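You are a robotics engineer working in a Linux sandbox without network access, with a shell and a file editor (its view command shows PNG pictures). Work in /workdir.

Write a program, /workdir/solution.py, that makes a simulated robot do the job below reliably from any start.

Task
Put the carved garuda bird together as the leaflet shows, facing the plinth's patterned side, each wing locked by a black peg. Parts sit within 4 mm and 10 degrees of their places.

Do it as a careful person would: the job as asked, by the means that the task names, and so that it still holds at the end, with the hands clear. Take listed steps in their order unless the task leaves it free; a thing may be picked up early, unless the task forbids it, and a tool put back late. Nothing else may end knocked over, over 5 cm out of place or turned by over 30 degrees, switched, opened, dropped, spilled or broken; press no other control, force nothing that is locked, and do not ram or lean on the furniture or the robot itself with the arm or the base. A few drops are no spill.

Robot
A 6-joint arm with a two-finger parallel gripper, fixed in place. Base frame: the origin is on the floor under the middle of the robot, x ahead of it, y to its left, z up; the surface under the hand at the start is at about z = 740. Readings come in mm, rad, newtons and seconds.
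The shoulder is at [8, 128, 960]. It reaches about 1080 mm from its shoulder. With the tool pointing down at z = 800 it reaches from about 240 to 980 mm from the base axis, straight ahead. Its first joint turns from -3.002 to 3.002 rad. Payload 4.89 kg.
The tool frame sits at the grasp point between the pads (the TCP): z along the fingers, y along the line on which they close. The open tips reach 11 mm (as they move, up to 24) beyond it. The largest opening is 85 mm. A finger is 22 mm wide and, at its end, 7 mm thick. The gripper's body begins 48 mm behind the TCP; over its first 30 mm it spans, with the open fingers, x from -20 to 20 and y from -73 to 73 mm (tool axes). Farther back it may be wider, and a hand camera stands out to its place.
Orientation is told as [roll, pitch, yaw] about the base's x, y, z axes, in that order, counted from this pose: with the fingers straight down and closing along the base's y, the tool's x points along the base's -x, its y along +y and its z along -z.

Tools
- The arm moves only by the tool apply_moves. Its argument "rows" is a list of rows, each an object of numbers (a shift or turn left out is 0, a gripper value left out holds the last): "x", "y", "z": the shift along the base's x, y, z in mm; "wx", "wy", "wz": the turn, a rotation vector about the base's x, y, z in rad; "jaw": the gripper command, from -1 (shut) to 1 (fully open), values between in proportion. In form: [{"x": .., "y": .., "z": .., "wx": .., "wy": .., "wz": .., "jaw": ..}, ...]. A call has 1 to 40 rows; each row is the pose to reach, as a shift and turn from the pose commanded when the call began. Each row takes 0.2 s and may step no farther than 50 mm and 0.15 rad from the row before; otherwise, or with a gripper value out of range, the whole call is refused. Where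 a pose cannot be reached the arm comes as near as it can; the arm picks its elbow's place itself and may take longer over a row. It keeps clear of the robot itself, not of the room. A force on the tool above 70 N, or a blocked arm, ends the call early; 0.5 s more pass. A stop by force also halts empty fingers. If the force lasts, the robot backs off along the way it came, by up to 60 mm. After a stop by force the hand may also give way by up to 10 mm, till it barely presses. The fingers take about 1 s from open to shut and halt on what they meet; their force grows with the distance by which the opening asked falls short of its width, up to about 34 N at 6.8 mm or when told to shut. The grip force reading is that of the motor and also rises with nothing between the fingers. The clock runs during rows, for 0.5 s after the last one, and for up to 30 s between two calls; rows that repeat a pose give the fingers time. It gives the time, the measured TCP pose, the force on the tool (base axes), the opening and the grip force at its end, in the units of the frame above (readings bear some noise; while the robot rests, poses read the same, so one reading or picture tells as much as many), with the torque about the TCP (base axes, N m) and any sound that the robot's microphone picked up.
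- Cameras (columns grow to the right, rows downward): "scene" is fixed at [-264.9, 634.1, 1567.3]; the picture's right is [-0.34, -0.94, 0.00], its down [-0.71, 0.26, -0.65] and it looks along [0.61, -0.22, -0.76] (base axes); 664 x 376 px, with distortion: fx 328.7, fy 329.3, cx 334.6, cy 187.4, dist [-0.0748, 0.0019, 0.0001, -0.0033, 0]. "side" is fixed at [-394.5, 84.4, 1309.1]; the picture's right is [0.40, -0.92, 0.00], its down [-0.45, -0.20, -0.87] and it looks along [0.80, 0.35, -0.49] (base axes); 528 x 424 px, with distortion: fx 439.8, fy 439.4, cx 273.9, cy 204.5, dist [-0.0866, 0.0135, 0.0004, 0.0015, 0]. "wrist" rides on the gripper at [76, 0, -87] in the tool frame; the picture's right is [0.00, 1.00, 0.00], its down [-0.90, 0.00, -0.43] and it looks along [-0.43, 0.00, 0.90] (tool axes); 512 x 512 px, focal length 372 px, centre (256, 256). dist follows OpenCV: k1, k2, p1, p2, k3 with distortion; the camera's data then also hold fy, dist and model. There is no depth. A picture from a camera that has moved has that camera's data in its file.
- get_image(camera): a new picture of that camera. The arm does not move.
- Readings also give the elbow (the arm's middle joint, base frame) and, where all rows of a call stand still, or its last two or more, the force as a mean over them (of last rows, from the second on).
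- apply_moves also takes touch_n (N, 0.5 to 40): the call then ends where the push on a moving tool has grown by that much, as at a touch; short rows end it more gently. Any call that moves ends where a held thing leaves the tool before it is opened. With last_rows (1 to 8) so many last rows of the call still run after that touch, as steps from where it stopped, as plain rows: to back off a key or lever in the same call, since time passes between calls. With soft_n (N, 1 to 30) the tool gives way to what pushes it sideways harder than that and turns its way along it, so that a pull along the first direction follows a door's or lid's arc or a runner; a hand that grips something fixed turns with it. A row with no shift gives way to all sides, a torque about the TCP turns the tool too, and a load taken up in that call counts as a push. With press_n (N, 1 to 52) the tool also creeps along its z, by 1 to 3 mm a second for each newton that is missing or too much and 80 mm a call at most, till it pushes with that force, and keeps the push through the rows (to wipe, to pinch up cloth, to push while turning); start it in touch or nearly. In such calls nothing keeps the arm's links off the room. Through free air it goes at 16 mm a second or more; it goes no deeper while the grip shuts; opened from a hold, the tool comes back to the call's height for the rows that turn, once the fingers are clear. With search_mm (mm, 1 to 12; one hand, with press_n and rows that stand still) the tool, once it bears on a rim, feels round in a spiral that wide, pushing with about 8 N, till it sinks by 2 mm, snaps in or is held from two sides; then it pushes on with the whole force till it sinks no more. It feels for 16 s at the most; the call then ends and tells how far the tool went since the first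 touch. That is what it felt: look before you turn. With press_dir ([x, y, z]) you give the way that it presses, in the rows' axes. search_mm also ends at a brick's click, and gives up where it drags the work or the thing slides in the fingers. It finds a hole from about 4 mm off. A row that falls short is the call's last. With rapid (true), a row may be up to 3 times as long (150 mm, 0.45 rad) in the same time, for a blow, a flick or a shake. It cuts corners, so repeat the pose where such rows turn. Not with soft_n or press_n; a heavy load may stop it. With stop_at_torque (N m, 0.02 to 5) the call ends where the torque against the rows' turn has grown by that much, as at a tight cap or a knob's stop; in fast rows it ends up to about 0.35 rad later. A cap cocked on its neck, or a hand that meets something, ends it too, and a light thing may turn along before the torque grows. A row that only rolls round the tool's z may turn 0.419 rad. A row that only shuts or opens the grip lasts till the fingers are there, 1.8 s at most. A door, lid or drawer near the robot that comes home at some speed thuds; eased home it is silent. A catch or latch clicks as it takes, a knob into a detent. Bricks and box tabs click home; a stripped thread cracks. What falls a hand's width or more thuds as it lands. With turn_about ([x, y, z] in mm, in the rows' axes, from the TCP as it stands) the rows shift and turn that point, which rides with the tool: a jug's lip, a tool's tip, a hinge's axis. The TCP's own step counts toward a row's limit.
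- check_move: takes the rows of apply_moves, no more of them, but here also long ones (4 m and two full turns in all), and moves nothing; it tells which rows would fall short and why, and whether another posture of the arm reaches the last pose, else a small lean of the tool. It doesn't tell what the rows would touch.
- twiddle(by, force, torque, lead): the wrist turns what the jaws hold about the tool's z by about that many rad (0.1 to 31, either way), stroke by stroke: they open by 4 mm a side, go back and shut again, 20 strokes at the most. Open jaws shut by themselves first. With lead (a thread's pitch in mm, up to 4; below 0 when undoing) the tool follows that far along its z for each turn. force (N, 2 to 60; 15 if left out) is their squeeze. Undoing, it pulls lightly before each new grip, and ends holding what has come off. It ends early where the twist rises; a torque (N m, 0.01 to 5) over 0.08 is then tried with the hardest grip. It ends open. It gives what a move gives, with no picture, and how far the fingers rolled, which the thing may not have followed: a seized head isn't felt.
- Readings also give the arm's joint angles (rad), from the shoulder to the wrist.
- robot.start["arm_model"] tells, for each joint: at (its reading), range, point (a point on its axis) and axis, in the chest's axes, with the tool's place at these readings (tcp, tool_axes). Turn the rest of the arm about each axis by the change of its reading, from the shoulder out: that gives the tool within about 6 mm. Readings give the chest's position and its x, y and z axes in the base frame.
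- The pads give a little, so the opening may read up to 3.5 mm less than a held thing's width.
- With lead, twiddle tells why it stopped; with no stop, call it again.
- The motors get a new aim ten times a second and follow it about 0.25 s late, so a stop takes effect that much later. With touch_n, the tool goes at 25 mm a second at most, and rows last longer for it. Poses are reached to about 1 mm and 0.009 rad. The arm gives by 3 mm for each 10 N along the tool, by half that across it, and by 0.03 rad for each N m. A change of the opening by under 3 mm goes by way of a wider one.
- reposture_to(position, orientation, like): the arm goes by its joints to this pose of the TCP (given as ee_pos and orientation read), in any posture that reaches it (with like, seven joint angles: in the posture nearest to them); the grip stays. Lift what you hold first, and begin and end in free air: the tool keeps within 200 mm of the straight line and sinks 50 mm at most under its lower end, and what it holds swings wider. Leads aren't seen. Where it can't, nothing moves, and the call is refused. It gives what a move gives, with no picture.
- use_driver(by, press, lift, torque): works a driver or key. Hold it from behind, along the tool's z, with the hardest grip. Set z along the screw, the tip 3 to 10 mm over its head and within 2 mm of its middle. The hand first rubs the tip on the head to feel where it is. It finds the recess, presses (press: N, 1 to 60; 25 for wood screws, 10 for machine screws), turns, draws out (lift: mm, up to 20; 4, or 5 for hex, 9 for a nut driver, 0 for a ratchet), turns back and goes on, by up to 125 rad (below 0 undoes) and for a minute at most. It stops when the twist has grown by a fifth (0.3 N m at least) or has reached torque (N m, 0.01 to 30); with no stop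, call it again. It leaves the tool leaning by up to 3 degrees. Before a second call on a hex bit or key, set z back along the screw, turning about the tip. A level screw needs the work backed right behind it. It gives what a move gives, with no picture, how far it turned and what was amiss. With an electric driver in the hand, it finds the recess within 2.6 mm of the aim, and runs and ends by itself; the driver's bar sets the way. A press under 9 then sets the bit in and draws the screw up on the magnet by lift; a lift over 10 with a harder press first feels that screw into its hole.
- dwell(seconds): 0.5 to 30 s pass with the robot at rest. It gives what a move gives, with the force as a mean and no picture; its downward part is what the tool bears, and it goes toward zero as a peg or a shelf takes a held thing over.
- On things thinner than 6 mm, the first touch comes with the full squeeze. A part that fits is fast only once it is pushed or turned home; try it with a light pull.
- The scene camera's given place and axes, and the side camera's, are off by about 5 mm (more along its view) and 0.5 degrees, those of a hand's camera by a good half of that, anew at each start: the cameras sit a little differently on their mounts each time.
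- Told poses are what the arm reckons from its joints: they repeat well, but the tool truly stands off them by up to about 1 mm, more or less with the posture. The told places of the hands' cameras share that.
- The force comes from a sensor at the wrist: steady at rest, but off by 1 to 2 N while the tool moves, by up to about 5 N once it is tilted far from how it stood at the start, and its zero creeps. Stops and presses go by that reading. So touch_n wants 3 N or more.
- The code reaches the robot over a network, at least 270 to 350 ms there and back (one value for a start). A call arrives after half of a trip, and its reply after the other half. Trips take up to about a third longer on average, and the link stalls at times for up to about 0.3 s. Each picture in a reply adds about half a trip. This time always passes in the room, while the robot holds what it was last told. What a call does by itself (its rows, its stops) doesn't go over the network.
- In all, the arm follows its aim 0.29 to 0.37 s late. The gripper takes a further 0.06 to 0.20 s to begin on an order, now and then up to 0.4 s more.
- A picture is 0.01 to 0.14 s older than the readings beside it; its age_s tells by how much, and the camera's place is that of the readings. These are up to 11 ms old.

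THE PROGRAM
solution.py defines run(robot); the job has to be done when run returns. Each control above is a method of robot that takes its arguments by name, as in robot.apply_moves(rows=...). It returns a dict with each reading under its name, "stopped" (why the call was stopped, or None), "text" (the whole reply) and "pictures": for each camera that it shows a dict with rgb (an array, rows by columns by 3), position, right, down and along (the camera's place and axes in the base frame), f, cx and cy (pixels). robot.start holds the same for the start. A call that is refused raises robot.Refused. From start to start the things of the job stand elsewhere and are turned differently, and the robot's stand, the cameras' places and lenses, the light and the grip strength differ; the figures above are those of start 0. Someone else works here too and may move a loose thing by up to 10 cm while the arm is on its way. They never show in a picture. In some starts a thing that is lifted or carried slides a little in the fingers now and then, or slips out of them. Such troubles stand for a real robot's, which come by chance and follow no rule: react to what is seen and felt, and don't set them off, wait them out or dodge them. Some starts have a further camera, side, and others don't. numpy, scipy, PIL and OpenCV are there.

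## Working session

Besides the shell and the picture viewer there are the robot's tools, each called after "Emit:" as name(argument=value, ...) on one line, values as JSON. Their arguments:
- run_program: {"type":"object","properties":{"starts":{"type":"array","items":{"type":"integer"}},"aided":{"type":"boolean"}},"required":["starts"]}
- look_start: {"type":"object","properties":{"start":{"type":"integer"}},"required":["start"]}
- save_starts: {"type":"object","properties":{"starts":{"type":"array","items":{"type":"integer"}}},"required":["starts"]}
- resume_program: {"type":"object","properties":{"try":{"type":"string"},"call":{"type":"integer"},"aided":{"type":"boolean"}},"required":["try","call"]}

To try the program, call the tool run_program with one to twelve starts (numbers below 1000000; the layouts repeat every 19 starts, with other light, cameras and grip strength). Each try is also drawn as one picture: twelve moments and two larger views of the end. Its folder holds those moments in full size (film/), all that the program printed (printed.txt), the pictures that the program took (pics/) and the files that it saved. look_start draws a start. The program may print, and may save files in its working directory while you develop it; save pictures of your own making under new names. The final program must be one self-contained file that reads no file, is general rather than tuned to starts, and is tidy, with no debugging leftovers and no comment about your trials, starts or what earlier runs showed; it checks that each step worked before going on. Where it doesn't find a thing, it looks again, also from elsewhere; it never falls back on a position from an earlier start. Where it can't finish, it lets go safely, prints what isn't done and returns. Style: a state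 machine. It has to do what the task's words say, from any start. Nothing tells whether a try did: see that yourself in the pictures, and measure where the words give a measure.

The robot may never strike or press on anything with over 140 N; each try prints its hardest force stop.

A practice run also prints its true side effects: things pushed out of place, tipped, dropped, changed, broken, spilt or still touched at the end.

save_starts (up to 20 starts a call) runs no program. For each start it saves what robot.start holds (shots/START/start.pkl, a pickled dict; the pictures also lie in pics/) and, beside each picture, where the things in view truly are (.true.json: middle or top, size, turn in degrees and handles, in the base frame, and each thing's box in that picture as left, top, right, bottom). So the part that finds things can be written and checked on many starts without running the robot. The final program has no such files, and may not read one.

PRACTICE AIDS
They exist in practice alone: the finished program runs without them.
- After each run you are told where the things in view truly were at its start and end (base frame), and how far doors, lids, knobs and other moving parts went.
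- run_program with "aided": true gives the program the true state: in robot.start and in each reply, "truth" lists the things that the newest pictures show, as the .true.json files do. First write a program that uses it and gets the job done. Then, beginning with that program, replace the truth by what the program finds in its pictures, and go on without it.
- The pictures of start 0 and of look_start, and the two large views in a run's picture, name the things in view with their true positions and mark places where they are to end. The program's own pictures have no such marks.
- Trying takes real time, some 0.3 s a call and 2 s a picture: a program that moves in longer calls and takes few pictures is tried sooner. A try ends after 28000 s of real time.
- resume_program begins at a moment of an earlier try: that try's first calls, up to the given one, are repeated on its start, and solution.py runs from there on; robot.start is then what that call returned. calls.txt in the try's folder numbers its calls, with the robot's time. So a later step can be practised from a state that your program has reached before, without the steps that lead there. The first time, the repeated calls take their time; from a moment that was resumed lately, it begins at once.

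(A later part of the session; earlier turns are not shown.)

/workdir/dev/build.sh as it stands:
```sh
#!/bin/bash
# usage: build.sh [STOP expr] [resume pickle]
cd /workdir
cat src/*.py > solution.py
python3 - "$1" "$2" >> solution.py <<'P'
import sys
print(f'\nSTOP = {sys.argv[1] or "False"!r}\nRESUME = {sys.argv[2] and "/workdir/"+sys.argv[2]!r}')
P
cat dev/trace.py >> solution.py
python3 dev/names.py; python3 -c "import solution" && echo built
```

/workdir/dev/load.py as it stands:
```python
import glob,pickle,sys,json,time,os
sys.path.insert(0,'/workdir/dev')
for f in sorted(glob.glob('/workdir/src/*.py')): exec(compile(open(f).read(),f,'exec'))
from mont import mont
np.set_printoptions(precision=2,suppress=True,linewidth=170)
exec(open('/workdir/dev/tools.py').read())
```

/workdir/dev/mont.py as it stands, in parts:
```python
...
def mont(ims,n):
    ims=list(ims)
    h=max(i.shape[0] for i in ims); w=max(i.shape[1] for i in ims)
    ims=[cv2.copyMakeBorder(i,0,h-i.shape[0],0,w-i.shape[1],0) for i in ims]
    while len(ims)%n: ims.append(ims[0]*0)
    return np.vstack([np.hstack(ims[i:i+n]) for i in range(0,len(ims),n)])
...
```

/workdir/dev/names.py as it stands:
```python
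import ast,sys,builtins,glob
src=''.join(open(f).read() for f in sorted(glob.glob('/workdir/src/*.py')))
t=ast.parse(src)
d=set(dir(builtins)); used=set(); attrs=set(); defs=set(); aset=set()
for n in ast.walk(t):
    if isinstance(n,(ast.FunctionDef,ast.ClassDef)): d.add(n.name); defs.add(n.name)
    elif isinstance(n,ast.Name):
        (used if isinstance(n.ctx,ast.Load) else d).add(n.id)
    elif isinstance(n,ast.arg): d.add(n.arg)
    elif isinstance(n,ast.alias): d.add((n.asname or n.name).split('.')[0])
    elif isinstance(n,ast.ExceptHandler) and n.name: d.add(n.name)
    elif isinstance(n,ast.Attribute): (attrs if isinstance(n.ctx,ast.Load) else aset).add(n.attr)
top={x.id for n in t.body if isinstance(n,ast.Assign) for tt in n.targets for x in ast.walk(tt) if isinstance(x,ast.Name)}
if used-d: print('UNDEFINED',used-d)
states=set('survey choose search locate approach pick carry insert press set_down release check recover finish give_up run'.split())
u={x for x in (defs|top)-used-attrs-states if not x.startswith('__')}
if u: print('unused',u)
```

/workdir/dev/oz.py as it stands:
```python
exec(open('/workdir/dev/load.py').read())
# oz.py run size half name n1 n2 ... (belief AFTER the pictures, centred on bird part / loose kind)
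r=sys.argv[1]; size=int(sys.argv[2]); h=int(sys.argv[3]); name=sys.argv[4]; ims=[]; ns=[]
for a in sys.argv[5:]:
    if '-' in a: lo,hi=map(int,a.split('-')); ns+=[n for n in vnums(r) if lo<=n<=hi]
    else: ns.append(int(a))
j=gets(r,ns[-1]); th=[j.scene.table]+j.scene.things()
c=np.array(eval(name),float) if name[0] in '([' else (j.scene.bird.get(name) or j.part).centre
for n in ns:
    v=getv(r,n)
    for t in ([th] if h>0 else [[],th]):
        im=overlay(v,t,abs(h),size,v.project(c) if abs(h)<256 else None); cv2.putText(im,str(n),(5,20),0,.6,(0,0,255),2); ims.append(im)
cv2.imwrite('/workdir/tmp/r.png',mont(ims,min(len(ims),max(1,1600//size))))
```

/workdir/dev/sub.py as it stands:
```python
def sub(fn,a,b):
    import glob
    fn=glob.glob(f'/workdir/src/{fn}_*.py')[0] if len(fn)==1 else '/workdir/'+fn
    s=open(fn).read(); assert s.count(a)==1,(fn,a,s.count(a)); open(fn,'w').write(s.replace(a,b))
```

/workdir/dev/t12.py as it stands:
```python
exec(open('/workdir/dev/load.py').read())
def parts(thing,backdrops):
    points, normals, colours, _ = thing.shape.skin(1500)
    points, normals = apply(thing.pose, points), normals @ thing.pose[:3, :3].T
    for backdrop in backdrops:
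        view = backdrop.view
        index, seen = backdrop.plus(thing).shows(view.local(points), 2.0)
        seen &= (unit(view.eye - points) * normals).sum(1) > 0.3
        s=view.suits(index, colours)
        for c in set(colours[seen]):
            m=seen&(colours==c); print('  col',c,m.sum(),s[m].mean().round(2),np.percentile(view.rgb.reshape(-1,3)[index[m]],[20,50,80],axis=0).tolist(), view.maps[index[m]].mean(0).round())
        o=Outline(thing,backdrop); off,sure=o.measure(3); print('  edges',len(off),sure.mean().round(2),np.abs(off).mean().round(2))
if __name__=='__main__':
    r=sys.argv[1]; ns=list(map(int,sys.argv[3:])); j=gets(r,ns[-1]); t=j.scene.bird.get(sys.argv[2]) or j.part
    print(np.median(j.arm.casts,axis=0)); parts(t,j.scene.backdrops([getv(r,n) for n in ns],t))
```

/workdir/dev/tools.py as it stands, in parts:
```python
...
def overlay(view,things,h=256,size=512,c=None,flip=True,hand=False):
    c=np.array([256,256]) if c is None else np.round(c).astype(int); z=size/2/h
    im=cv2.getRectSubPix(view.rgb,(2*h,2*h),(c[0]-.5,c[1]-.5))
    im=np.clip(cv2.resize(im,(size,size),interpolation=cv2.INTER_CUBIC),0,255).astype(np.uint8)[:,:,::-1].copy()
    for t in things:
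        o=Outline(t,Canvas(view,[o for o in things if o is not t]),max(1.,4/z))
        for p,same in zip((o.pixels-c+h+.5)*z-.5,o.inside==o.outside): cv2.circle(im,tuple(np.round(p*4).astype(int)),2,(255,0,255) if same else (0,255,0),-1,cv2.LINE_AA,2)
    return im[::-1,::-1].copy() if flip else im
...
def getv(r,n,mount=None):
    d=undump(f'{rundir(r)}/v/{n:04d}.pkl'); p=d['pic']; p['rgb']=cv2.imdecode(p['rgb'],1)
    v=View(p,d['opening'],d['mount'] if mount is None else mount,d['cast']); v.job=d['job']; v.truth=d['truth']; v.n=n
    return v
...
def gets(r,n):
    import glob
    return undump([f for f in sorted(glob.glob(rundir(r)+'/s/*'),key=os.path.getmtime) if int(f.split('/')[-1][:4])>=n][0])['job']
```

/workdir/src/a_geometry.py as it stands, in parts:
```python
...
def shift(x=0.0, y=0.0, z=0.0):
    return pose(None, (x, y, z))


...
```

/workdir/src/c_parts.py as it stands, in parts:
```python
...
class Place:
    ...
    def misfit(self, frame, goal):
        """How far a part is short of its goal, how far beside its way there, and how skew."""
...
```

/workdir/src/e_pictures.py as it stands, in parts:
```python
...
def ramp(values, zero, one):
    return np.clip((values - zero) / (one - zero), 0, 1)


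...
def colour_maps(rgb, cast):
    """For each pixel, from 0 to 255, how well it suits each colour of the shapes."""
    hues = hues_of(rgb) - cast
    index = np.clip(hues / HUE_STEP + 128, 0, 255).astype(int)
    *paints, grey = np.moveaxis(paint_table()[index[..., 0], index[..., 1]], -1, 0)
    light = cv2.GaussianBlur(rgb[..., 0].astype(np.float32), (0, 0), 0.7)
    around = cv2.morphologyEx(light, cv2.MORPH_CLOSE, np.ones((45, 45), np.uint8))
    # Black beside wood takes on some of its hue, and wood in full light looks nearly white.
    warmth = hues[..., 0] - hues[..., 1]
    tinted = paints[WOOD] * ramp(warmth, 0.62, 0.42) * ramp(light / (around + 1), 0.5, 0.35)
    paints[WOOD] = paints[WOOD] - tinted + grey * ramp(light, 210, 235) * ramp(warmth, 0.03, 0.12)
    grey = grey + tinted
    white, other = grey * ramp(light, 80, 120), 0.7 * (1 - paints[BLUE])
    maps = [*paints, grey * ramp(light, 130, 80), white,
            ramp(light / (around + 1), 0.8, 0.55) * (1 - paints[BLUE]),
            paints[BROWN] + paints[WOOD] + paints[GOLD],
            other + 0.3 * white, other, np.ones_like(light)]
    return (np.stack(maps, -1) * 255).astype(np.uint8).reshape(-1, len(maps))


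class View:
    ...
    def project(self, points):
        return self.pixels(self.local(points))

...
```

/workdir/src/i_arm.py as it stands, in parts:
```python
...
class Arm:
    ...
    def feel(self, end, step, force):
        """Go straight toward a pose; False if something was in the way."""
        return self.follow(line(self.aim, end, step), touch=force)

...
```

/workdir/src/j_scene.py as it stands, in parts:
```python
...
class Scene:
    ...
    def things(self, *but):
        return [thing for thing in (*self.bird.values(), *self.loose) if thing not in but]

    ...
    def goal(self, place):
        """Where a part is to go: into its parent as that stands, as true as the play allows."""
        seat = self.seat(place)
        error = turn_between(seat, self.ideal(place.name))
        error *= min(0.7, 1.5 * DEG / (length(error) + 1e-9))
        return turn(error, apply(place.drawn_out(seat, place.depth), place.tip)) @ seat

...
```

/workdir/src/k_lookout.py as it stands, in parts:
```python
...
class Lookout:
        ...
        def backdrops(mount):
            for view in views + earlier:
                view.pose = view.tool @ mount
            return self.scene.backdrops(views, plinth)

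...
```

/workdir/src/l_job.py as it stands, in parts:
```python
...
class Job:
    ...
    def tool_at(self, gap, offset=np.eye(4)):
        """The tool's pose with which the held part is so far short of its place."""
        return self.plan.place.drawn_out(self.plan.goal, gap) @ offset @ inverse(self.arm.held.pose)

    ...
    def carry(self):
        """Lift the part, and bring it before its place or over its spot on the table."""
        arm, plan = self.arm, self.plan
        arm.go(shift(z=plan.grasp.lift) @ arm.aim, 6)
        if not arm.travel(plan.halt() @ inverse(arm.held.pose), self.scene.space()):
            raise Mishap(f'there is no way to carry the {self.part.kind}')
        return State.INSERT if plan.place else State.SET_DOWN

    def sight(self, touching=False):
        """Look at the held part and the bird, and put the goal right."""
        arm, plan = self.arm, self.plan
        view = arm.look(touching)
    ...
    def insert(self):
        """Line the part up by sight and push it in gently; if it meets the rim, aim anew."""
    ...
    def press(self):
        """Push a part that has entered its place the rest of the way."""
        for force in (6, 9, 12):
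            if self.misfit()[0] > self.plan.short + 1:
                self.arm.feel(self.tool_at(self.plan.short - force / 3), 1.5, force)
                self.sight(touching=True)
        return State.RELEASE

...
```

```bash
cd /workdir && dev/lg 020 0 900 "^==" | cut -c1-50 | tr '\n' ';'; dev/lg 020 0 470 "head" | head; dev/lg 020 555 580 "move"
```

```text
== CHOOSE neck #443 clock 0 cpu 1 real 0;== LOCATE head #443 clock 0 cpu 1 real 0;== RECOVER head #452 clock 834.7 cpu 2 real 11;== CHOOSE head #453 clock 838.5 cpu 2 real 13;== SEARCH head #453 clock 838.5 cpu 2 real 13;== CHOOSE head #462 clock 853.7 cpu 5 real 27;== LOCATE head #462 clock 853.7 cpu 5 real 27;== APPROACH head #471 clock 867.1 cpu 7 real 38;== PICK head #473 clock 873.0 cpu 8 real 41;== CARRY head #477 clock 879.5 cpu 8 real 47;== INSERT head #480 clock 888.4 cpu 8 real 54;== PRESS head #485 clock 896.9 cpu 11 real 67;== RELEASE head #485 clock 896.9 cpu 11 real 67;== CHECK head #487 clock 902.5 cpu 11 real 72;== CHOOSE head #493 clock 913.4 cpu 13 real 81;== SEARCH head #493 clock 913.4 cpu 13 real 81;== CHOOSE head #502 clock 929.4 cpu 15 real 94;== SEARCH head #502 clock 929.4 cpu 15 real 94;== CHOOSE head #534 clock 982.8 cpu 19 real 135;== LOCATE crest #534 clock 982.8 cpu 19 real 135;== APPROACH crest #543 clock 1000.0 cpu 20 real 14;== PICK crest #545 clock 1005.5 cpu 21 real 151;== CARRY crest #549 clock 1011.2 cpu 22 real 157;== INSERT crest #552 clock 1019.9 cpu 22 real 164;== PRESS crest #557 clock 1028.6 cpu 25 real 177;== RELEASE crest #563 clock 1036.8 cpu 27 real 195;== CHECK crest #566 clock 1043.5 cpu 27 real 202;== CHOOSE crest #572 clock 1050.1 cpu 28 real 209;== FINISH crest #572 clock 1050.1 cpu 28 real 209;== LOCATE head #443 clock 0 cpu 1 real 0
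 like 0.00 [locate] head [450.6 281.1 757.3] yaw 82.0 tilt 29.6 | err [-56.4 -42.9 1.3] tyaw 87 ttilt 0
 like 0.44 [locate] head [488.2 323.9 756. ] yaw -87.7 tilt 0.0 | err [-18.8 -0.1 -0. ] tyaw 87 ttilt 0
LOCATE: the head is not where it was
== RECOVER head #452 clock 834.7 cpu 2 real 11
== CHOOSE head #453 clock 838.5 cpu 2 real 13
== SEARCH head #453 clock 838.5 cpu 2 real 13
 best 0.00 [find_seated 3] head [515.1 423.9 922.1] yaw -8.7 tilt 0.6 | err [ 8.1 99.9 166.1] tyaw 87 ttilt 0
 SEATED head like 0.00 gap 0.00 beside 0.00 ang 0.0 head [515.1 423.9 922.1] yaw -8.7 tilt 0.6 | err [ 8.1 99.9 166.1] tyaw 87 ttilt 0
 like 0.75 [search] head [507.8 324.2 756. ] yaw 86.8 tilt 0.0 | err [0.8 0.2 0. ] tyaw 87 ttilt 0
 #556 move 9 [ 0.1 0.8 -19.7] j9.0 t5 -> [516.4, 435.4, 971.0] F[-0.2, 0.0, 2.5] w7.3 row 9: TOUCH
 #558 move 3 [ 0.4 0.3 -3.9] j9.0 t6 -> [516.5, 435.5, 970.9] F[-0.5, -0.3, 2.5] w7.3 row 3: TOUCH
 #560 move 4 [ 0.1 0.2 -4.8] j9.0 t9 -> [517.1, 435.8, 970.4] F[-1.4, -0.4, 10.7] w7.3 
 #562 move 2 [ 1.1 0.1 -1. ] j9.0 t12 -> [518.8, 436.1, 970.4] F[-1.6, -1.0, 12.8] w7.3 
 #564 move 1 [1.1 0.3 5.3] j9.0 t20 -> [518.6, 436.0, 970.9] F[-1.2, 0.0, 3.6] w7.3 
 #565 move 1 [0. 0. 0.] j-0.5 tNone -> [518.6, 436.0, 969.9] F[-0.2, -0.6, 1.4] w22.8 
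 #566 move 9 [ 0.4 2.2 44.9] j9.0 tNone -> [519.5, 437.6, 1014.6] F[-0.2, -0.4, 0.7] w22.8 
 #568 move 8 [-18.6 -58.7 -40.5] j1.0 tNone -> [501.5, 379.3, 974.0] F[-1.6, -0.5, 1.5] w85.0 
 #571 move 8 [36.7 16.6 8.5] j1.0 tNone -> [538.0, 396.0, 982.7] F[-1.5, 0.1, 0.9] w85.0 
 #574 move 4 [ -5.8 -5.7 -28.2] j1.0 tNone -> [531.8, 390.2, 954.6] F[-2.0, -0.2, 2.1] w85.0 
 #577 move 10 [-37.1 16.7 8.2] j1.0 tNone -> [494.6, 406.7, 962.7] F[-0.5, -0.4, 0.9] w85.0 
 #580 move 3 [ 0. 0. 80.] j9.0 tNone -> [494.5, 406.6, 1042.8] F[-1.6, 0.4, 1.1] w85.0 
```

```bash
cd /workdir && for r in 013 015 018 019 020; do dev/lg $r 0 900 "crest \[|^== (SEARCH|LOCATE)" | awk '/^==/{s=$0;next}{print $0, s}' | cut -c1-150 | head -12; done
```

```text
 like 0.52 [search] crest [336.1 447. 778. ] yaw -2.5 tilt 90.4 | err [ 2.1 -0. 5. ] tyaw -6 ttilt 0 
 like 0.37 [search] crest [339.2 447.1 775.5] yaw -13.1 tilt 55.3 | err [5.2 0.1 2.5] tyaw -6 ttilt 0 == SEARCH tail #347 clock 648.1 cpu 20 real 157
 like 0.58 [search] crest [334.3 449.4 773.4] yaw 177.8 tilt 6.2 | err [0.3 2.4 0.4] tyaw -6 ttilt 0 == SEARCH tail #347 clock 648.1 cpu 20 real 157
 HAVE crest [334.3 449.4 773.4] yaw 177.8 tilt 6.2 | err [0.3 2.4 0.4] tyaw -6 ttilt 0 == SEARCH tail #347 clock 648.1 cpu 20 real 157
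 best 0.62 [review 1] crest [334.6 447.9 773.4] yaw 178.2 tilt 6.2 | err [0.6 0.9 0.4] tyaw -6 ttilt 0 == LOCATE peg #356 clock 662.9 cpu 22 real 168
 best 0.60 [review 1] crest [334.5 448.4 773.5] yaw 173.8 tilt 6.1 | err [0.5 1.4 0.5] tyaw -6 ttilt 0 == LOCATE peg #376 clock 724.6 cpu 46 real 224
 best 0.63 [review 1] crest [334.2 448.4 773.5] yaw 172.2 tilt 6.1 | err [0.2 1.4 0.5] tyaw -6 ttilt 0 == LOCATE peg #386 clock 748.5 cpu 56 real 249
 like 0.69 [search] crest [319. 470.2 762.1] yaw -32.6 tilt 88.6 | err [-15. 23.2 -10.9] tyaw -6 ttilt 0 == SEARCH head #453 clock 838.5 cpu 2 real 13
 like 0.64 [search] crest [324.3 463.9 766.8] yaw -21.0 tilt 86.0 | err [-9.7 16.9 -6.2] tyaw -6 ttilt 0 == SEARCH head #453 clock 838.5 cpu 2 real 13
 like 0.70 [search] crest [318.2 485.7 761.7] yaw -40.5 tilt 106.9 | err [-15.8 38.7 -11.3] tyaw -6 ttilt 0 == SEARCH head #453 clock 838.5 cpu 2 real
 like 0.54 [search] crest [338.5 447. 777. ] yaw -9.7 tilt 50.5 | err [ 4.5 -0. 4. ] tyaw -6 ttilt 0 == SEARCH head #453 clock 838.5 cpu 2 real 13
 HAVE crest [319. 470.2 762.1] yaw -32.6 tilt 88.6 | err [-15. 23.2 -10.9] tyaw -6 ttilt 0 == SEARCH head #453 clock 838.5 cpu 2 real 13
 best 0.16 [review 1] crest [319.1 466.9 762.1] yaw -34.1 tilt 88.6 | err [-14.9 19.9 -10.9] tyaw -6 ttilt 0 == LOCATE head #462 clock 853.7 cpu 5 rea
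 best 0.00 [find_seated 3] crest [516.4 433.6 949.5] yaw 80.2 tilt 0.5 | err [182.4 -13.4 176.5] tyaw -6 ttilt 0 == SEARCH head #493 clock 913.4 cpu 1
 SEATED crest like 0.00 gap 0.00 beside 0.00 ang 0.0 crest [516.4 433.6 949.5] yaw 80.2 tilt 0.5 | err [182.4 -13.4 176.5] tyaw -6 ttilt 0 == SEARCH h
 like 0.49 [search] crest [334. 448. 773.5] yaw -7.8 tilt 0.0 | err [0. 1. 0.5] tyaw -6 ttilt 0 == SEARCH head #493 clock 913.4 cpu 13 real 81
 like 0.46 [search] crest [338.6 448.3 775.2] yaw 166.5 tilt 61.1 | err [4.6 1.3 2.2] tyaw -6 ttilt 0 == SEARCH head #493 clock 913.4 cpu 13 real 81
 like 0.49 [search] crest [334. 448. 773.5] yaw -7.7 tilt 0.0 | err [-0. 1. 0.5] tyaw -6 ttilt 0 == SEARCH head #493 clock 913.4 cpu 13 real 81
 like 0.50 [search] crest [334. 448.2 773.5] yaw 172.5 tilt 0.0 | err [-0. 1.2 0.5] tyaw -6 ttilt 0 == SEARCH head #493 clock 913.4 cpu 13 real 81
```

```bash
cd /workdir && cat > dev/t13.py <<'E'
__name__='x'
exec(open('/workdir/dev/t12.py').read())
j=gets(20,543); t=j.part; V=[getv(20,n) for n in (496,499,502,537,540,543)]
parts(t,j.scene.backdrops(V,t))
ims=[overlay(v,th,30 if v.n<510 else 70,266,v.project(t.centre)) for th in ([],[j.scene.table]+j.scene.things()) for v in V]
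cv2.imwrite('/workdir/tmp/r.png',mont(ims,6))
E
python3 dev/t13.py | sed 's/\.0//g; s/  */ /g' | grep -v "col 1"
```

```text
 col 4 91 0.67 [[134, 48, 35], [146, 69, 51], [161, 85, 69]] [ 0. 1. 22. 59. 171. 0. 0. 0. 34. 24. 178. 178. 255.]
 col 5 3 03 [[79.2, 48.8, 23.8], [81, 50, 25], [111.60000000000001, 78.80000000000001, 50.2]] [ 0. 96. 114. 35. 0. 7. 0. 0. 208. 218. 178. 178. 255.]
 edges 60 0.86 15
 col 4 340 0.22 [[93, 40, 23], [100, 46, 27], [150.79999999999995, 77.19999999999999, 51.19999999999999]] [ 0. 13. 20. 149. 56. 14. 0. 0. 201. 48. 178. 178. 255.]
 col 5 39 0.44 [[98.2, 63, 25.6], [107, 71, 31], [119.60000000000001, 880000000000001, 52.60000000000001]] [ 0. 99. 14. 29. 0. 112. 0. 0. 250. 225. 178. 178. 255.]
 edges 48 0.94 0.94
 col 4 338 0.28 [[115, 49, 28], [124, 58, 35], [162.20000000000005, 86.60000000000002, 60]] [ 0. 16. 19. 129. 72. 15. 0. 1. 185. 51. 178. 178. 255.]
 col 5 38 0.45 [[108.8, 70, 28], [121, 79, 34.5], [132.6, 89.2, 49.6]] [ 0. 88. 23. 25. 0. 116. 0. 0. 241. 229. 178. 178. 255.]
 edges 43 0.94 11
 col 4 337 0.42 [[115, 48, 29], [126, 57, 36], [159, 80.80000000000001, 57]] [ 0. 8. 11. 102. 107. 23. 0. 1. 184. 43. 178. 178. 255.]
 col 5 38 0.74 [[109.2, 73.4, 24], [125, 81, 32.5], [143, 90.6, 42]] [ 0. 41. 6. 18. 0. 188. 0. 0. 226. 236. 178. 178. 255.]
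 edges 90 0.96 11
 col 4 344 0.66 [[74, 27, 16], [82, 32, 20], [101, 47, 32.400000000000034]] [ 0. 7. 11. 43. 169. 22. 0. 0. 99. 41. 178. 178. 255.]
 col 5 40 0.84 [[61.8, 39, 10], [69.5, 45, 16], [81.2, 54.2, 22.200000000000003]] [ 0. 25. 7. 6. 0. 215. 0. 0. 167. 248. 178. 178. 255.]
 edges 87 0.96 16
 col 4 62 0.79 [[159.2, 60.2, 47.800000000000004], [195.5, 89.5, 76.5], [214.8, 114.4, 94]] [ 0. 0. 7. 46. 201. 0. 0. 0. 51. 7. 178. 178. 255.]
 col 5 2 06 [[127.2, 70.6, 34.4], [129, 71.5, 36.5], [130.8, 72.4, 38.6]] [ 0. 17. 19. 200. 0. 16. 0. 0. 238. 54. 178. 178. 255.]
 edges 85 0.94 0.93
```

View /workdir/tmp/r.png

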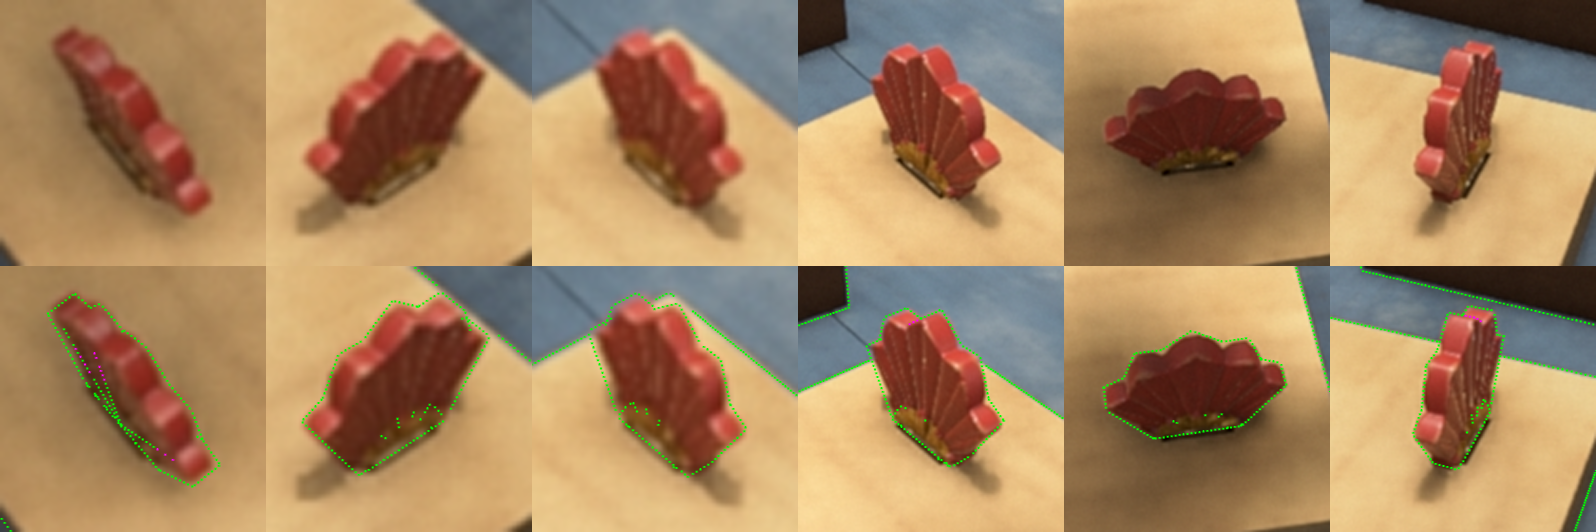

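```bash
cd /workdir && python3 - <<'E'
import sys; sys.path.insert(0,'dev')
from sub import sub
sub('e','''    # Black beside wood takes on some of its hue, and wood in full light looks nearly white.
''','''    # Red and black take on some of the hue of wood nearby; in full light, wood is nearly white.
    paints[RED] = paints[RED] + paints[RUSSET] * ramp(hues[..., 0], 0.5, 0.72)
''')
sub('l','''        for force in (6, 9, 12):
            if self.misfit()[0] > self.plan.short + 1:
                self.arm.feel(self.tool_at(self.plan.short - force / 3), 1.5, force)
                self.sight(touching=True)
''','''        arm, plan = self.arm, self.plan
        way = plan.goal[:3, :3] @ plan.place.way
        for force in (6, 9, 12):
            gap = self.misfit()[0] - plan.short
            if gap > force / 6:
                ahead = gap + force / 3 - (arm.aim - arm.tool)[:3, 3] @ way
                arm.feel(shift(*way * ahead) @ arm.aim, 1.5, force)
                self.sight(touching=True)
''')
E
python3 dev/t13.py | grep "col 4" | cut -c1-20;  dev/build.sh "job.setbacks>5"
cat > dev/sm <<'E'
#!/bin/bash
# summary of all starts of a run
for d in /workdir/runs/$1*; do echo "## $(basename $d): $(tail -1 $d/log.txt)"; grep -m1 missing $d/log.txt | sed 's/.*missing/  missing/' | grep -v '\[\]'
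awk '{ if (match($0,/#[0-9]+/)) n=substr($0,RSTART,RLENGTH) } /^== /{ if (st=="INSERT" && c>3) print "  " n0, k, "sights", c; if (st=="PRESS" && c>0) print "  " n0, k, "press", c; st=$2;k=$3;n0=$4;c=0; if(st=="SEARCH"||st=="SET_DOWN") print "  " n0, st, k} /^  sight/{c++} /^[A-Z_]+:|Error/{print "  " n, $0}' $d/log.txt | cut -c1-110 | tr '\n' ';' | sed 's/  */ /g'; echo; done
E
chmod +x dev/sm
```

```text
  col 4 91 0.74 [[13
  col 4 340 0.68 [[9
  col 4 338 0.7 [[11
  col 4 337 0.76 [[1
  col 4 344 0.78 [[7
  col 4 62 0.85 [[15
built
```

Emit:
run_program(starts=[2,3,4,5,6,7], aided=true)

```text
start 2: the program ran to its end; ended at 978 s after 527 calls; force stops 0; side effects: none; picture: runs/021_start2/film.png
truly, at the start (base frame, mm): bird plinth middle [462.0, 542.0, 754.0], turned 6.0 degrees; carved bird body middle [343.0, 406.0, 768.0], turned 115.0 degrees; bird leg middle [207.0, 667.0, 780.0], turned -90.0 degrees; carved wing middle [730.0, 505.0, 793.0], turned 174.0 degrees; black locking peg middle [7.0, 461.0, 746.0], turned -173.0 degrees; bird leg middle [68.0, 711.0, 780.0], turned -129.0 degrees; carved wing middle [819.0, 401.0, 793.0], turned -6.0 degrees; black locking peg middle [281.0, 631.0, 746.0], turned -121.0 degrees; fan-shaped tail middle [670.0, 411.0, 807.0], turned -6.0 degrees; bird neck middle [147.0, 363.0, 768.0], turned 162.0 degrees; beaked bird head middle [568.0, 342.0, 756.0], turned 68.0 degrees; red crest middle [252.0, 505.0, 773.0], turned -6.0 degrees
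truly, at the end (base frame, mm): bird plinth middle [492.0, 546.0, 754.0], turned 5.0 degrees; carved bird body middle [491.0, 553.0, 846.0], turned 5.0 degrees; bird leg middle [507.0, 547.0, 791.0], turned 5.0 degrees; carved wing middle [418.0, 551.0, 885.0], turned -175.0 degrees; black locking peg middle [209.0, 576.0, 768.0], turned -106.0 degrees; bird leg middle [477.0, 544.0, 791.0], turned 5.0 degrees; carved wing middle [564.0, 564.0, 884.0], turned 5.0 degrees; black locking peg middle [281.0, 631.0, 746.0], turned -121.0 degrees; fan-shaped tail middle [670.0, 411.0, 807.0], turned -6.0 degrees; bird neck middle [147.0, 363.0, 768.0], turned 162.0 degrees; beaked bird head middle [568.0, 342.0, 756.0], turned 68.0 degrees; red crest middle [252.0, 505.0, 773.0], turned -6.0 degrees; wing holder middle [764.0, 452.0, 753.0], turned -6.0 degrees; bird leaflet middle [441.0, 789.0, 873.0], turned -11.0 degrees; leg holder middle [182.0, 555.0, 751.0], turned -6.0 degrees
END RECOVER undone ['left peg', 'right peg', 'tail', 'neck', 'head', 'crest'] clock 976.9 cpu 136 real 803 MB 276

start 3: the program ran to its end; ended at 1110 s after 581 calls; force stops 0; side effects: none; picture: runs/021_start3/film.png
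truly, at the start (base frame, mm): bird plinth middle [582.0, 461.0, 754.0], turned -3.0 degrees; carved bird body middle [394.0, 314.0, 768.0], turned 1.0 degrees; bird leg middle [232.0, 678.0, 780.0], turned 23.0 degrees; carved wing middle [800.0, 367.0, 793.0], turned -160.0 degrees; black locking peg middle [156.0, 411.0, 746.0], turned -19.0 degrees; bird leg middle [352.0, 613.0, 780.0], turned 88.0 degrees; carved wing middle [925.0, 311.0, 793.0], turned 20.0 degrees; black locking peg middle [223.0, 316.0, 746.0], turned -3.0 degrees; fan-shaped tail middle [786.0, 255.0, 807.0], turned 20.0 degrees; bird neck middle [458.0, 370.0, 768.0], turned -39.0 degrees; beaked bird head middle [618.0, 260.0, 756.0], turned 11.0 degrees; red crest middle [392.0, 432.0, 773.0], turned -9.0 degrees; leg holder middle [325.0, 486.0, 751.0], turned -9.0 degrees
truly, at the end (base frame, mm): bird plinth middle [711.0, 445.0, 754.0], turned -11.0 degrees; carved bird body middle [713.0, 452.0, 846.0], turned -10.0 degrees; bird leg middle [696.0, 448.0, 791.0], turned -11.0 degrees; carved wing middle [641.0, 467.0, 885.0], turned 172.0 degrees; black locking peg middle [731.0, 453.0, 865.0], turned -157.0 degrees; bird leg middle [726.0, 442.0, 791.0], turned -11.0 degrees; carved wing middle [785.0, 443.0, 885.0], turned -10.0 degrees; black locking peg middle [695.0, 459.0, 865.0], turned 68.0 degrees; fan-shaped tail middle [717.0, 478.0, 915.0], turned -11.0 degrees; bird neck middle [709.0, 433.0, 889.0], turned -10.0 degrees; beaked bird head middle [707.0, 424.0, 922.0], turned -10.0 degrees; red crest middle [709.0, 434.0, 949.0], turned 80.0 degrees; wing holder middle [862.0, 322.0, 753.0], turned 23.0 degrees; bird leaflet middle [633.0, 654.0, 873.0], turned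 -21.0 degrees
END DONE undone [] clock 1109.7 cpu 129 real 907 MB 242

start 4: the program ran to its end; ended at 940 s after 475 calls; force stops 0; side effects: none; picture: runs/021_start4/film.png
truly, at the start (base frame, mm): bird plinth middle [370.0, 517.0, 754.0], turned -9.0 degrees; carved bird body middle [287.0, 373.0, 768.0], turned 66.0 degrees; bird leg middle [-17.0, 601.0, 780.0], turned 170.0 degrees; carved wing middle [637.0, 501.0, 793.0], turned -179.0 degrees; black locking peg middle [-85.0, 650.0, 746.0], turned -109.0 degrees; bird leg middle [32.0, 372.0, 780.0], turned -16.0 degrees; carved wing middle [738.0, 408.0, 793.0], turned 1.0 degrees; black locking peg middle [-18.0, 439.0, 746.0], turned -76.0 degrees; fan-shaped tail middle [589.0, 400.0, 807.0], turned 1.0 degrees; bird neck middle [178.0, 359.0, 768.0], turned -53.0 degrees; beaked bird head middle [396.0, 324.0, 756.0], turned 63.0 degrees; red crest middle [185.0, 453.0, 773.0], turned -27.0 degrees; leg holder middle [137.0, 525.0, 751.0], turned -27.0 degrees; bird leaflet middle [365.0, 714.0, 873.0], turned -23.0 degrees
truly, at the end (base frame, mm): bird plinth middle [384.0, 515.0, 754.0], turned -10.0 degrees; carved bird body middle [385.0, 522.0, 846.0], turned -7.0 degrees; bird leg middle [369.0, 517.0, 791.0], turned -9.0 degrees; carved wing middle [459.0, 517.0, 885.0], turned -8.0 degrees; black locking peg middle [404.0, 524.0, 865.0], turned -107.0 degrees; bird leg middle [399.0, 513.0, 791.0], turned -11.0 degrees; carved wing middle [307.0, 540.0, 883.0], turned 169.0 degrees; black locking peg middle [301.0, 565.0, 745.0], turned -154.0 degrees; fan-shaped tail middle [589.0, 400.0, 807.0], turned 1.0 degrees; bird neck middle [178.0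, 359.0, 768.0], turned -53.0 degrees; beaked bird head middle [396.0, 324.0, 756.0], turned 63.0 degrees; red crest middle [185.0, 453.0, 773.0], turned -27.0 degrees; leg holder middle [137.0, 525.0, 751.0], turned -27.0 degrees; bird leaflet middle [365.0, 714.0, 873.0], turned -23.0 degrees
END RECOVER undone ['right peg', 'tail', 'neck', 'head', 'crest'] clock 939.1 cpu 134 real 779 MB 265

start 5: the program ran to its end; ended at 877 s after 445 calls; force stops 0; side effects: none; picture: runs/021_start5/film.png
truly, at the start (base frame, mm): bird plinth middle [405.0, 482.0, 754.0], turned -9.0 degrees; carved bird body middle [315.0, 354.0, 768.0], turned -119.0 degrees; bird leg middle [47.0, 404.0, 780.0], turned -88.0 degrees; carved wing middle [658.0, 470.0, 793.0], turned -165.0 degrees; black locking peg middle [99.0, 716.0, 746.0], turned 36.0 degrees; bird leg middle [85.0, 346.0, 780.0], turned 135.0 degrees; carved wing middle [778.0, 405.0, 793.0], turned 15.0 degrees; black locking peg middle [247.0, 595.0, 746.0], turned -85.0 degrees; fan-shaped tail middle [636.0, 360.0, 807.0], turned 15.0 degrees; bird neck middle [431.0, 316.0, 768.0], turned -127.0 degrees; beaked bird head middle [546.0, 288.0, 756.0], turned -130.0 degrees; red crest middle [224.0, 424.0, 773.0], turned -23.0 degrees
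truly, at the end (base frame, mm): bird plinth middle [405.0, 482.0, 754.0], turned -9.0 degrees; carved bird body middle [406.0, 489.0, 846.0], turned -9.0 degrees; bird leg middle [391.0, 484.0, 791.0], turned -8.0 degrees; carved wing middle [479.0, 481.0, 885.0], turned -10.0 degrees; black locking peg middle [389.0, 496.0, 865.0], turned 48.0 degrees; bird leg middle [420.0, 480.0, 791.0], turned -10.0 degrees; carved wing middle [335.0, 504.0, 885.0], turned 171.0 degrees; black locking peg middle [425.0, 491.0, 865.0], turned -107.0 degrees; fan-shaped tail middle [410.0, 515.0, 915.0], turned -9.0 degrees; bird neck middle [403.0, 470.0, 889.0], turned -101.0 degrees; beaked bird head middle [402.0, 461.0, 922.0], turned -9.0 degrees; red crest middle [403.0, 470.0, 949.0], turned 80.0 degrees; leg holder middle [172.0, 493.0, 751.0], turned -23.0 degrees; bird leaflet middle [451.0, 739.0, 873.0], turned -5.0 degrees; wing holder middle [709.0, 432.0, 753.0], turned 15.0 degrees
END DONE undone [] clock 876.5 cpu 120 real 708 MB 283

start 6: the program ran to its end; ended at 1177 s after 615 calls; force stops 0; side effects: none; picture: runs/021_start6/film.png
truly, at the start (base frame, mm): bird plinth middle [511.0, 517.0, 754.0], turned -9.0 degrees; carved bird body middle [384.0, 359.0, 768.0], turned 83.0 degrees; bird leg middle [99.0, 687.0, 780.0], turned -158.0 degrees; carved wing middle [780.0, 508.0, 793.0], turned 155.0 degrees; black locking peg middle [182.0, 778.0, 746.0], turned -115.0 degrees; bird leg middle [130.0, 447.0, 780.0], turned -145.0 degrees; carved wing middle [830.0, 380.0, 793.0], turned -25.0 degrees; black locking peg middle [240.0, 526.0, 767.0], turned 3.0 degrees; fan-shaped tail middle [692.0, 438.0, 807.0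], turned -25.0 degrees; bird neck middle [362.0, 460.0, 768.0], turned 16.0 degrees; beaked bird head middle [595.0, 339.0, 756.0], turned 143.0 degrees; red crest middle [340.0, 531.0, 773.0], turned 3.0 degrees; leg holder middle [263.0, 569.0, 751.0], turned 3.0 degrees; bird leaflet middle [543.0, 789.0, 873.0], turned -7.0 degrees
truly, at the end (base frame, mm): bird plinth middle [511.0, 517.0, 754.0], turned -9.0 degrees; carved bird body middle [513.0, 524.0, 846.0], turned -8.0 degrees; bird leg middle [527.0, 515.0, 791.0], turned -9.0 degrees; carved wing middle [586.0, 518.0, 885.0], turned -9.0 degrees; black locking peg middle [495.0, 531.0, 865.0], turned 54.0 degrees; bird leg middle [497.0, 519.0, 791.0], turned -8.0 degrees; carved wing middle [441.0, 538.0, 885.0], turned 172.0 degrees; black locking peg middle [532.0, 526.0, 865.0], turned -34.0 degrees; fan-shaped tail middle [517.0, 550.0, 915.0], turned -7.0 degrees; bird neck middle [511.0, 505.0, 889.0], turned 82.0 degrees; beaked bird head middle [510.0, 495.0, 922.0], turned -9.0 degrees; red crest middle [511.0, 505.0, 949.0], turned 80.0 degrees; leg holder middle [263.0, 569.0, 751.0], turned 3.0 degrees; bird leaflet middle [543.0, 789.0, 873.0], turned -7.0 degrees; wing holder middle [795.0, 446.0, 753.0], turned -25.0 degrees
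END DONE undone [] clock 1176.4 cpu 166 real 925 MB 260

start 7: the program ran to its end; ended at 700 s after 303 calls; force stops 0; side effects: none; picture: runs/021_start7/film.png
truly, at the start (base frame, mm): bird plinth middle [370.0, 517.0, 754.0], turned -9.0 degrees; carved bird body middle [249.0, 398.0, 768.0], turned 58.0 degrees; bird leg middle [-52.0, 445.0, 780.0], turned 22.0 degrees; carved wing middle [583.0, 496.0, 793.0], turned -171.0 degrees; black locking peg middle [-45.0, 722.0, 746.0], turned -106.0 degrees; bird leg middle [9.0, 683.0, 780.0], turned -134.0 degrees; carved wing middle [696.0, 419.0, 793.0], turned 9.0 degrees; black locking peg middle [-44.0, 523.0, 746.0], turned 76.0 degrees; fan-shaped tail middle [549.0, 390.0, 807.0], turned 9.0 degrees; bird neck middle [160.0, 358.0, 768.0], turned -92.0 degrees; beaked bird head middle [465.0, 323.0, 756.0], turned 12.0 degrees; red crest middle [199.0, 515.0, 773.0], turned 2.0 degrees
truly, at the end (base frame, mm): bird plinth middle [370.0, 517.0, 754.0], turned -9.0 degrees; carved bird body middle [371.0, 525.0, 846.0], turned -9.0 degrees; bird leg middle [385.0, 515.0, 791.0], turned -9.0 degrees; carved wing middle [443.0, 516.0, 885.0], turned -9.0 degrees; black locking peg middle [-45.0, 722.0, 746.0], turned -106.0 degrees; bird leg middle [355.0, 520.0, 791.0], turned -9.0 degrees; carved wing middle [696.0, 419.0, 793.0], turned 9.0 degrees; black locking peg middle [-44.0, 523.0, 746.0], turned 76.0 degrees; fan-shaped tail middle [549.0, 390.0, 807.0], turned 9.0 degrees; bird neck middle [160.0, 358.0, 768.0], turned -92.0 degrees; beaked bird head middle [465.0, 323.0, 756.0], turned 12.0 degrees; red crest middle [199.0, 515.0, 773.0], turned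 2.0 degrees; wing holder middle [630.0, 454.0, 753.0], turned 9.0 degrees
END RECOVER undone ['right wing', 'left peg', 'right peg', 'tail', 'neck', 'head', 'crest'] clock 699.6 cpu 259 real 699 MB 268
```

```bash
cd /workdir; dev/sm 021
```

```text
## 021_start2: END RECOVER undone ['left peg', 'right peg', 'tail', 'neck', 'head', 'crest'] clock 976.9 cpu 136 real 803 MB 276
  missing ['wing', 'tail', 'leg']
 #82 SEARCH leg; #108 SEARCH: the arm fell short of its aim; #109 SEARCH leg; #278 APPROACH: the peg is out of reach; #302 peg press 3; #322 peg press 3; #342 peg press 3; #357 SEARCH peg; #405 wing press 3; #434 SEARCH wing; #486 wing press 2; #507 APPROACH: the peg is out of reach; #517 APPROACH: the peg is out of reach; #527 APPROACH: the peg is out of reach;
## 021_start3: END DONE undone [] clock 1109.7 cpu 129 real 907 MB 242
 #197 INSERT: the right wing does not go in; #161 wing sights 15; #201 SET_DOWN wing; #224 wing sights 7; #239 wing press 3; #259 wing press 3; #280 wing press 2; #299 wing press 1; #358 SET_DOWN peg; #412 SET_DOWN peg;
## 021_start4: END RECOVER undone ['right peg', 'tail', 'neck', 'head', 'crest'] clock 939.1 cpu 134 real 779 MB 265
 #227 INSERT: the right wing does not go in; #191 wing sights 15; #232 SET_DOWN wing; #287 CARRY: the peg slipped out of the fingers; #288 SEARCH peg; #316 peg sights 7; #331 peg press 3; #346 SEARCH peg; #373 SET_DOWN peg; #398 peg sights 5; #425 APPROACH: the peg is out of reach; #435 APPROACH: the peg is out of reach; #445 APPROACH: the peg is out of reach; #455 APPROACH: the peg is out of reach; #465 APPROACH: the peg is out of reach; #475 APPROACH: the peg is out of reach;
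## 021_start5: END DONE undone [] clock 876.5 cpu 120 real 708 MB 283
  missing ['wing holder', 'wing', 'wing', 'tail', 'body', 'head', 'leg', 'leg', 'neck', 'peg', 'peg']
 #56 SEARCH None; #178 SEARCH body;
## 021_start6: END DONE undone [] clock 1176.4 cpu 166 real 925 MB 260
  missing ['wing', 'peg']
 #173 SEARCH wing; #255 SET_DOWN peg; #291 SEARCH peg; #332 LOCATE: the peg is not where it was; #333 SEARCH peg; #342 SEARCH peg; #389 APPROACH: the peg is out of reach; #399 APPROACH: the peg is out of reach; #406 APPROACH: the peg is out of reach; #416 LOCATE: the peg is not where it was; #417 SEARCH peg; #507 neck sights 13;
## 021_start7: END RECOVER undone ['right wing', 'left peg', 'right peg', 'tail', 'neck', 'head', 'crest'] clock 699.6 cpu 259 real 699 MB 268
 #155 LOCATE: the wing is not where it was; #156 SEARCH wing; #174 LOCATE: the wing is not where it was; #175 SEARCH wing; #193 APPROACH: the wing is out of reach; #235 APPROACH: the wing is out of reach; #236 SEARCH wing; #254 APPROACH: the wing is out of reach; #255 SEARCH wing; #273 APPROACH: the wing is out of reach; #283 APPROACH: the wing is out of reach; #293 APPROACH: the wing is out of reach; #303 APPROACH: the wing is out of reach;
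```

```bash
cd /workdir && for s in 2 5 6 7; do echo "## $s"; awk '/^== CHOOSE/{exit} {print}' runs/021_start$s/log.txt | grep -E "mount|\[search\]|review" | awk '/mount/{print;next} /search/{ if ($2<0.62 && $2>0.4) print; next} $2<0.6{print}' | sed 's/  */ /g; s/ tyaw.*//' | cut -c1-120 | head -24; done
```

```text
## 2
 like 0.57 [search] wing holder [196.9 551.7 753. ] yaw 174.0 tilt 0.0
 like 0.55 [search] wing holder [167.5 555.1 753. ] yaw -6.1 tilt 0.0
 like 0.51 [search] leg holder [215.3 549.4 751. ] yaw 173.9 tilt 0.0
 like 0.51 [search] leaflet [400. 798.6 872.5] yaw -12.0 tilt 0.0 | err [-41. 9.6 -0.5]
 like 0.56 [search] wing [817.4 399.6 792.8] yaw -7.5 tilt 6.7 | err [-1.6 -1.4 -0.2]
 like 0.49 [search] wing [678.4 504.3 812.3] yaw -5.0 tilt 63.4 | err [-51.6 -0.7 19.3]
 like 0.49 [search] wing [678.4 504.3 812.3] yaw -5.0 tilt 63.4 | err [-51.6 -0.7 19.3]
 like 0.54 [search] tail [705.7 507.4 807.6] yaw -75.9 tilt 175.1 | err [35.7 96.4 0.6]
 like 0.53 [search] tail [706.3 506.7 813.2] yaw 92.2 tilt 168.5 | err [36.3 95.7 6.2]
 like 0.55 [search] leg [ 71.8 705. 778.5] yaw 48.9 tilt 8.7 | err [ 3.8 -6. -1.5]
 like 0.57 [search] leg [213.2 662.3 778.8] yaw 64.0 tilt 8.1 | err [ 6.2 -4.7 -1.2]
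 like 0.55 [search] leg [ 71.8 705. 778.5] yaw 48.9 tilt 8.7 | err [ 3.8 -6. -1.5]
 like 0.44 [search] leg [744.2 503.7 764.7] yaw -102.2 tilt 54.6 | err [ 537.2 -163.3 -15.3]
 mount [ 1.6 1.65 -3.62] [ 0.14 0.04 -0.16] missing ['wing', 'tail', 'leg']
## 5
 like 0.57 [search] plinth [402.3 480.8 754. ] yaw -8.3 tilt 0.0 | err [-2.7 -1.2 -0. ]
 like 0.58 [search] plinth [401.9 480.8 754. ] yaw -8.6 tilt 0.0 | err [-3.1 -1.2 -0. ]
 like 0.53 [search] wing holder [162.5 496. 753. ] yaw -22.7 tilt 0.0
 like 0.53 [search] wing holder [162.5 496. 753. ] yaw -22.7 tilt 0.0
 like 0.52 [search] wing holder [706.8 431.8 753. ] yaw 13.6 tilt 0.0
 like 0.52 [search] wing holder [706.7 432.1 753. ] yaw 13.5 tilt 0.0
 like 0.46 [search] leg holder [715. 434.2 751. ] yaw 13.7 tilt 0.0
 like 0.46 [search] leg holder [715. 434.2 751. ] yaw 13.8 tilt 0.0
 like 0.50 [search] leaflet [474.9 738.4 872.5] yaw 175.7 tilt 0.1
 like 0.58 [search] leaflet [413. 742.4 872.5] yaw 175.6 tilt 0.0
 like 0.42 [search] body [612.3 431.6 759.7] yaw -167.0 tilt 102.8 | err [297.3 77.6 -8.3]
 like 0.41 [search] head [730. 381.7 761.4] yaw 121.0 tilt 21.1 | err [184. 93.7 5.4]
 like 0.43 [search] neck [587.9 443.8 743.9] yaw 149.3 tilt 85.6 | err [156.9 127.8 -24.1]
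 like 0.42 [search] neck [744.1 374. 759.1] yaw 30.5 tilt 78.0 | err [313.1 58. -8.9]
 best 0.58 [review 1] crest [221.4 424.7 766.5] yaw 162.7 tilt 6.6 | err [-2.6 0.7 -6.5]
 mount [ 3.28 -0.92 -3.4 ] [-0.22 0.25 -0.03] missing ['wing holder', 'wing', 'wing', 'tail', 'body', 'head', 'leg', 'le
## 6
 like 0.59 [search] wing holder [250.4 569.1 753. ] yaw 3.4 tilt 0.0
 like 0.59 [search] wing holder [277.3 570.6 753. ] yaw 3.4 tilt 0.0
 like 0.45 [search] leaflet [599.9 834.4 872.5] yaw -5.8 tilt 0.0
 like 0.45 [search] leaflet [600.1 834.5 872.5] yaw -5.8 tilt 0.0
 like 0.52 [search] wing [710.1 431.9 814.3] yaw 156.3 tilt 71.1 | err [-69.9 -76.1 21.3]
 like 0.52 [search] wing [710.1 431.9 814.3] yaw 156.3 tilt 71.1 | err [-69.9 -76.1 21.3]
 like 0.46 [search] wing [711.5 429.8 824.5] yaw 155.8 tilt 55.4 | err [-68.5 -78.2 31.5]
 like 0.60 [search] tail [706. 433. 816.7] yaw -25.0 tilt 73.7 | err [14. -5. 9.7]
 like 0.45 [search] peg [-57.9 830.3 752.2] yaw 0.8 tilt 137.1 | err [-239.9 52.3 6.2]
 mount [ 0.1 0.24 -0.24] [-0.18 -0.01 -0.05] missing ['wing', 'peg']
## 7
 like 0.54 [search] wing holder [140. 559. 753.] yaw -177.7 tilt 0.0
 like 0.51 [search] wing holder [105.3 555.4 753. ] yaw 2.3 tilt 0.0
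 like 0.56 [search] leaflet [423.8 767.2 872.5] yaw 173.4 tilt 0.0
 like 0.46 [search] leaflet [551.4 827.7 872.5] yaw 78.4 tilt 0.0
 like 0.54 [search] leaflet [377. 776.4 872.5] yaw -6.8 tilt 0.0
 mount [-0.49 -0.56 4.6 ] [ 0.02 -0.09 -0.15] missing []
```

```bash
cd /workdir && python3 dev/oz.py 021_start5 320 256 "(0,0,0)" 1-56
```

```text
(no output)
```

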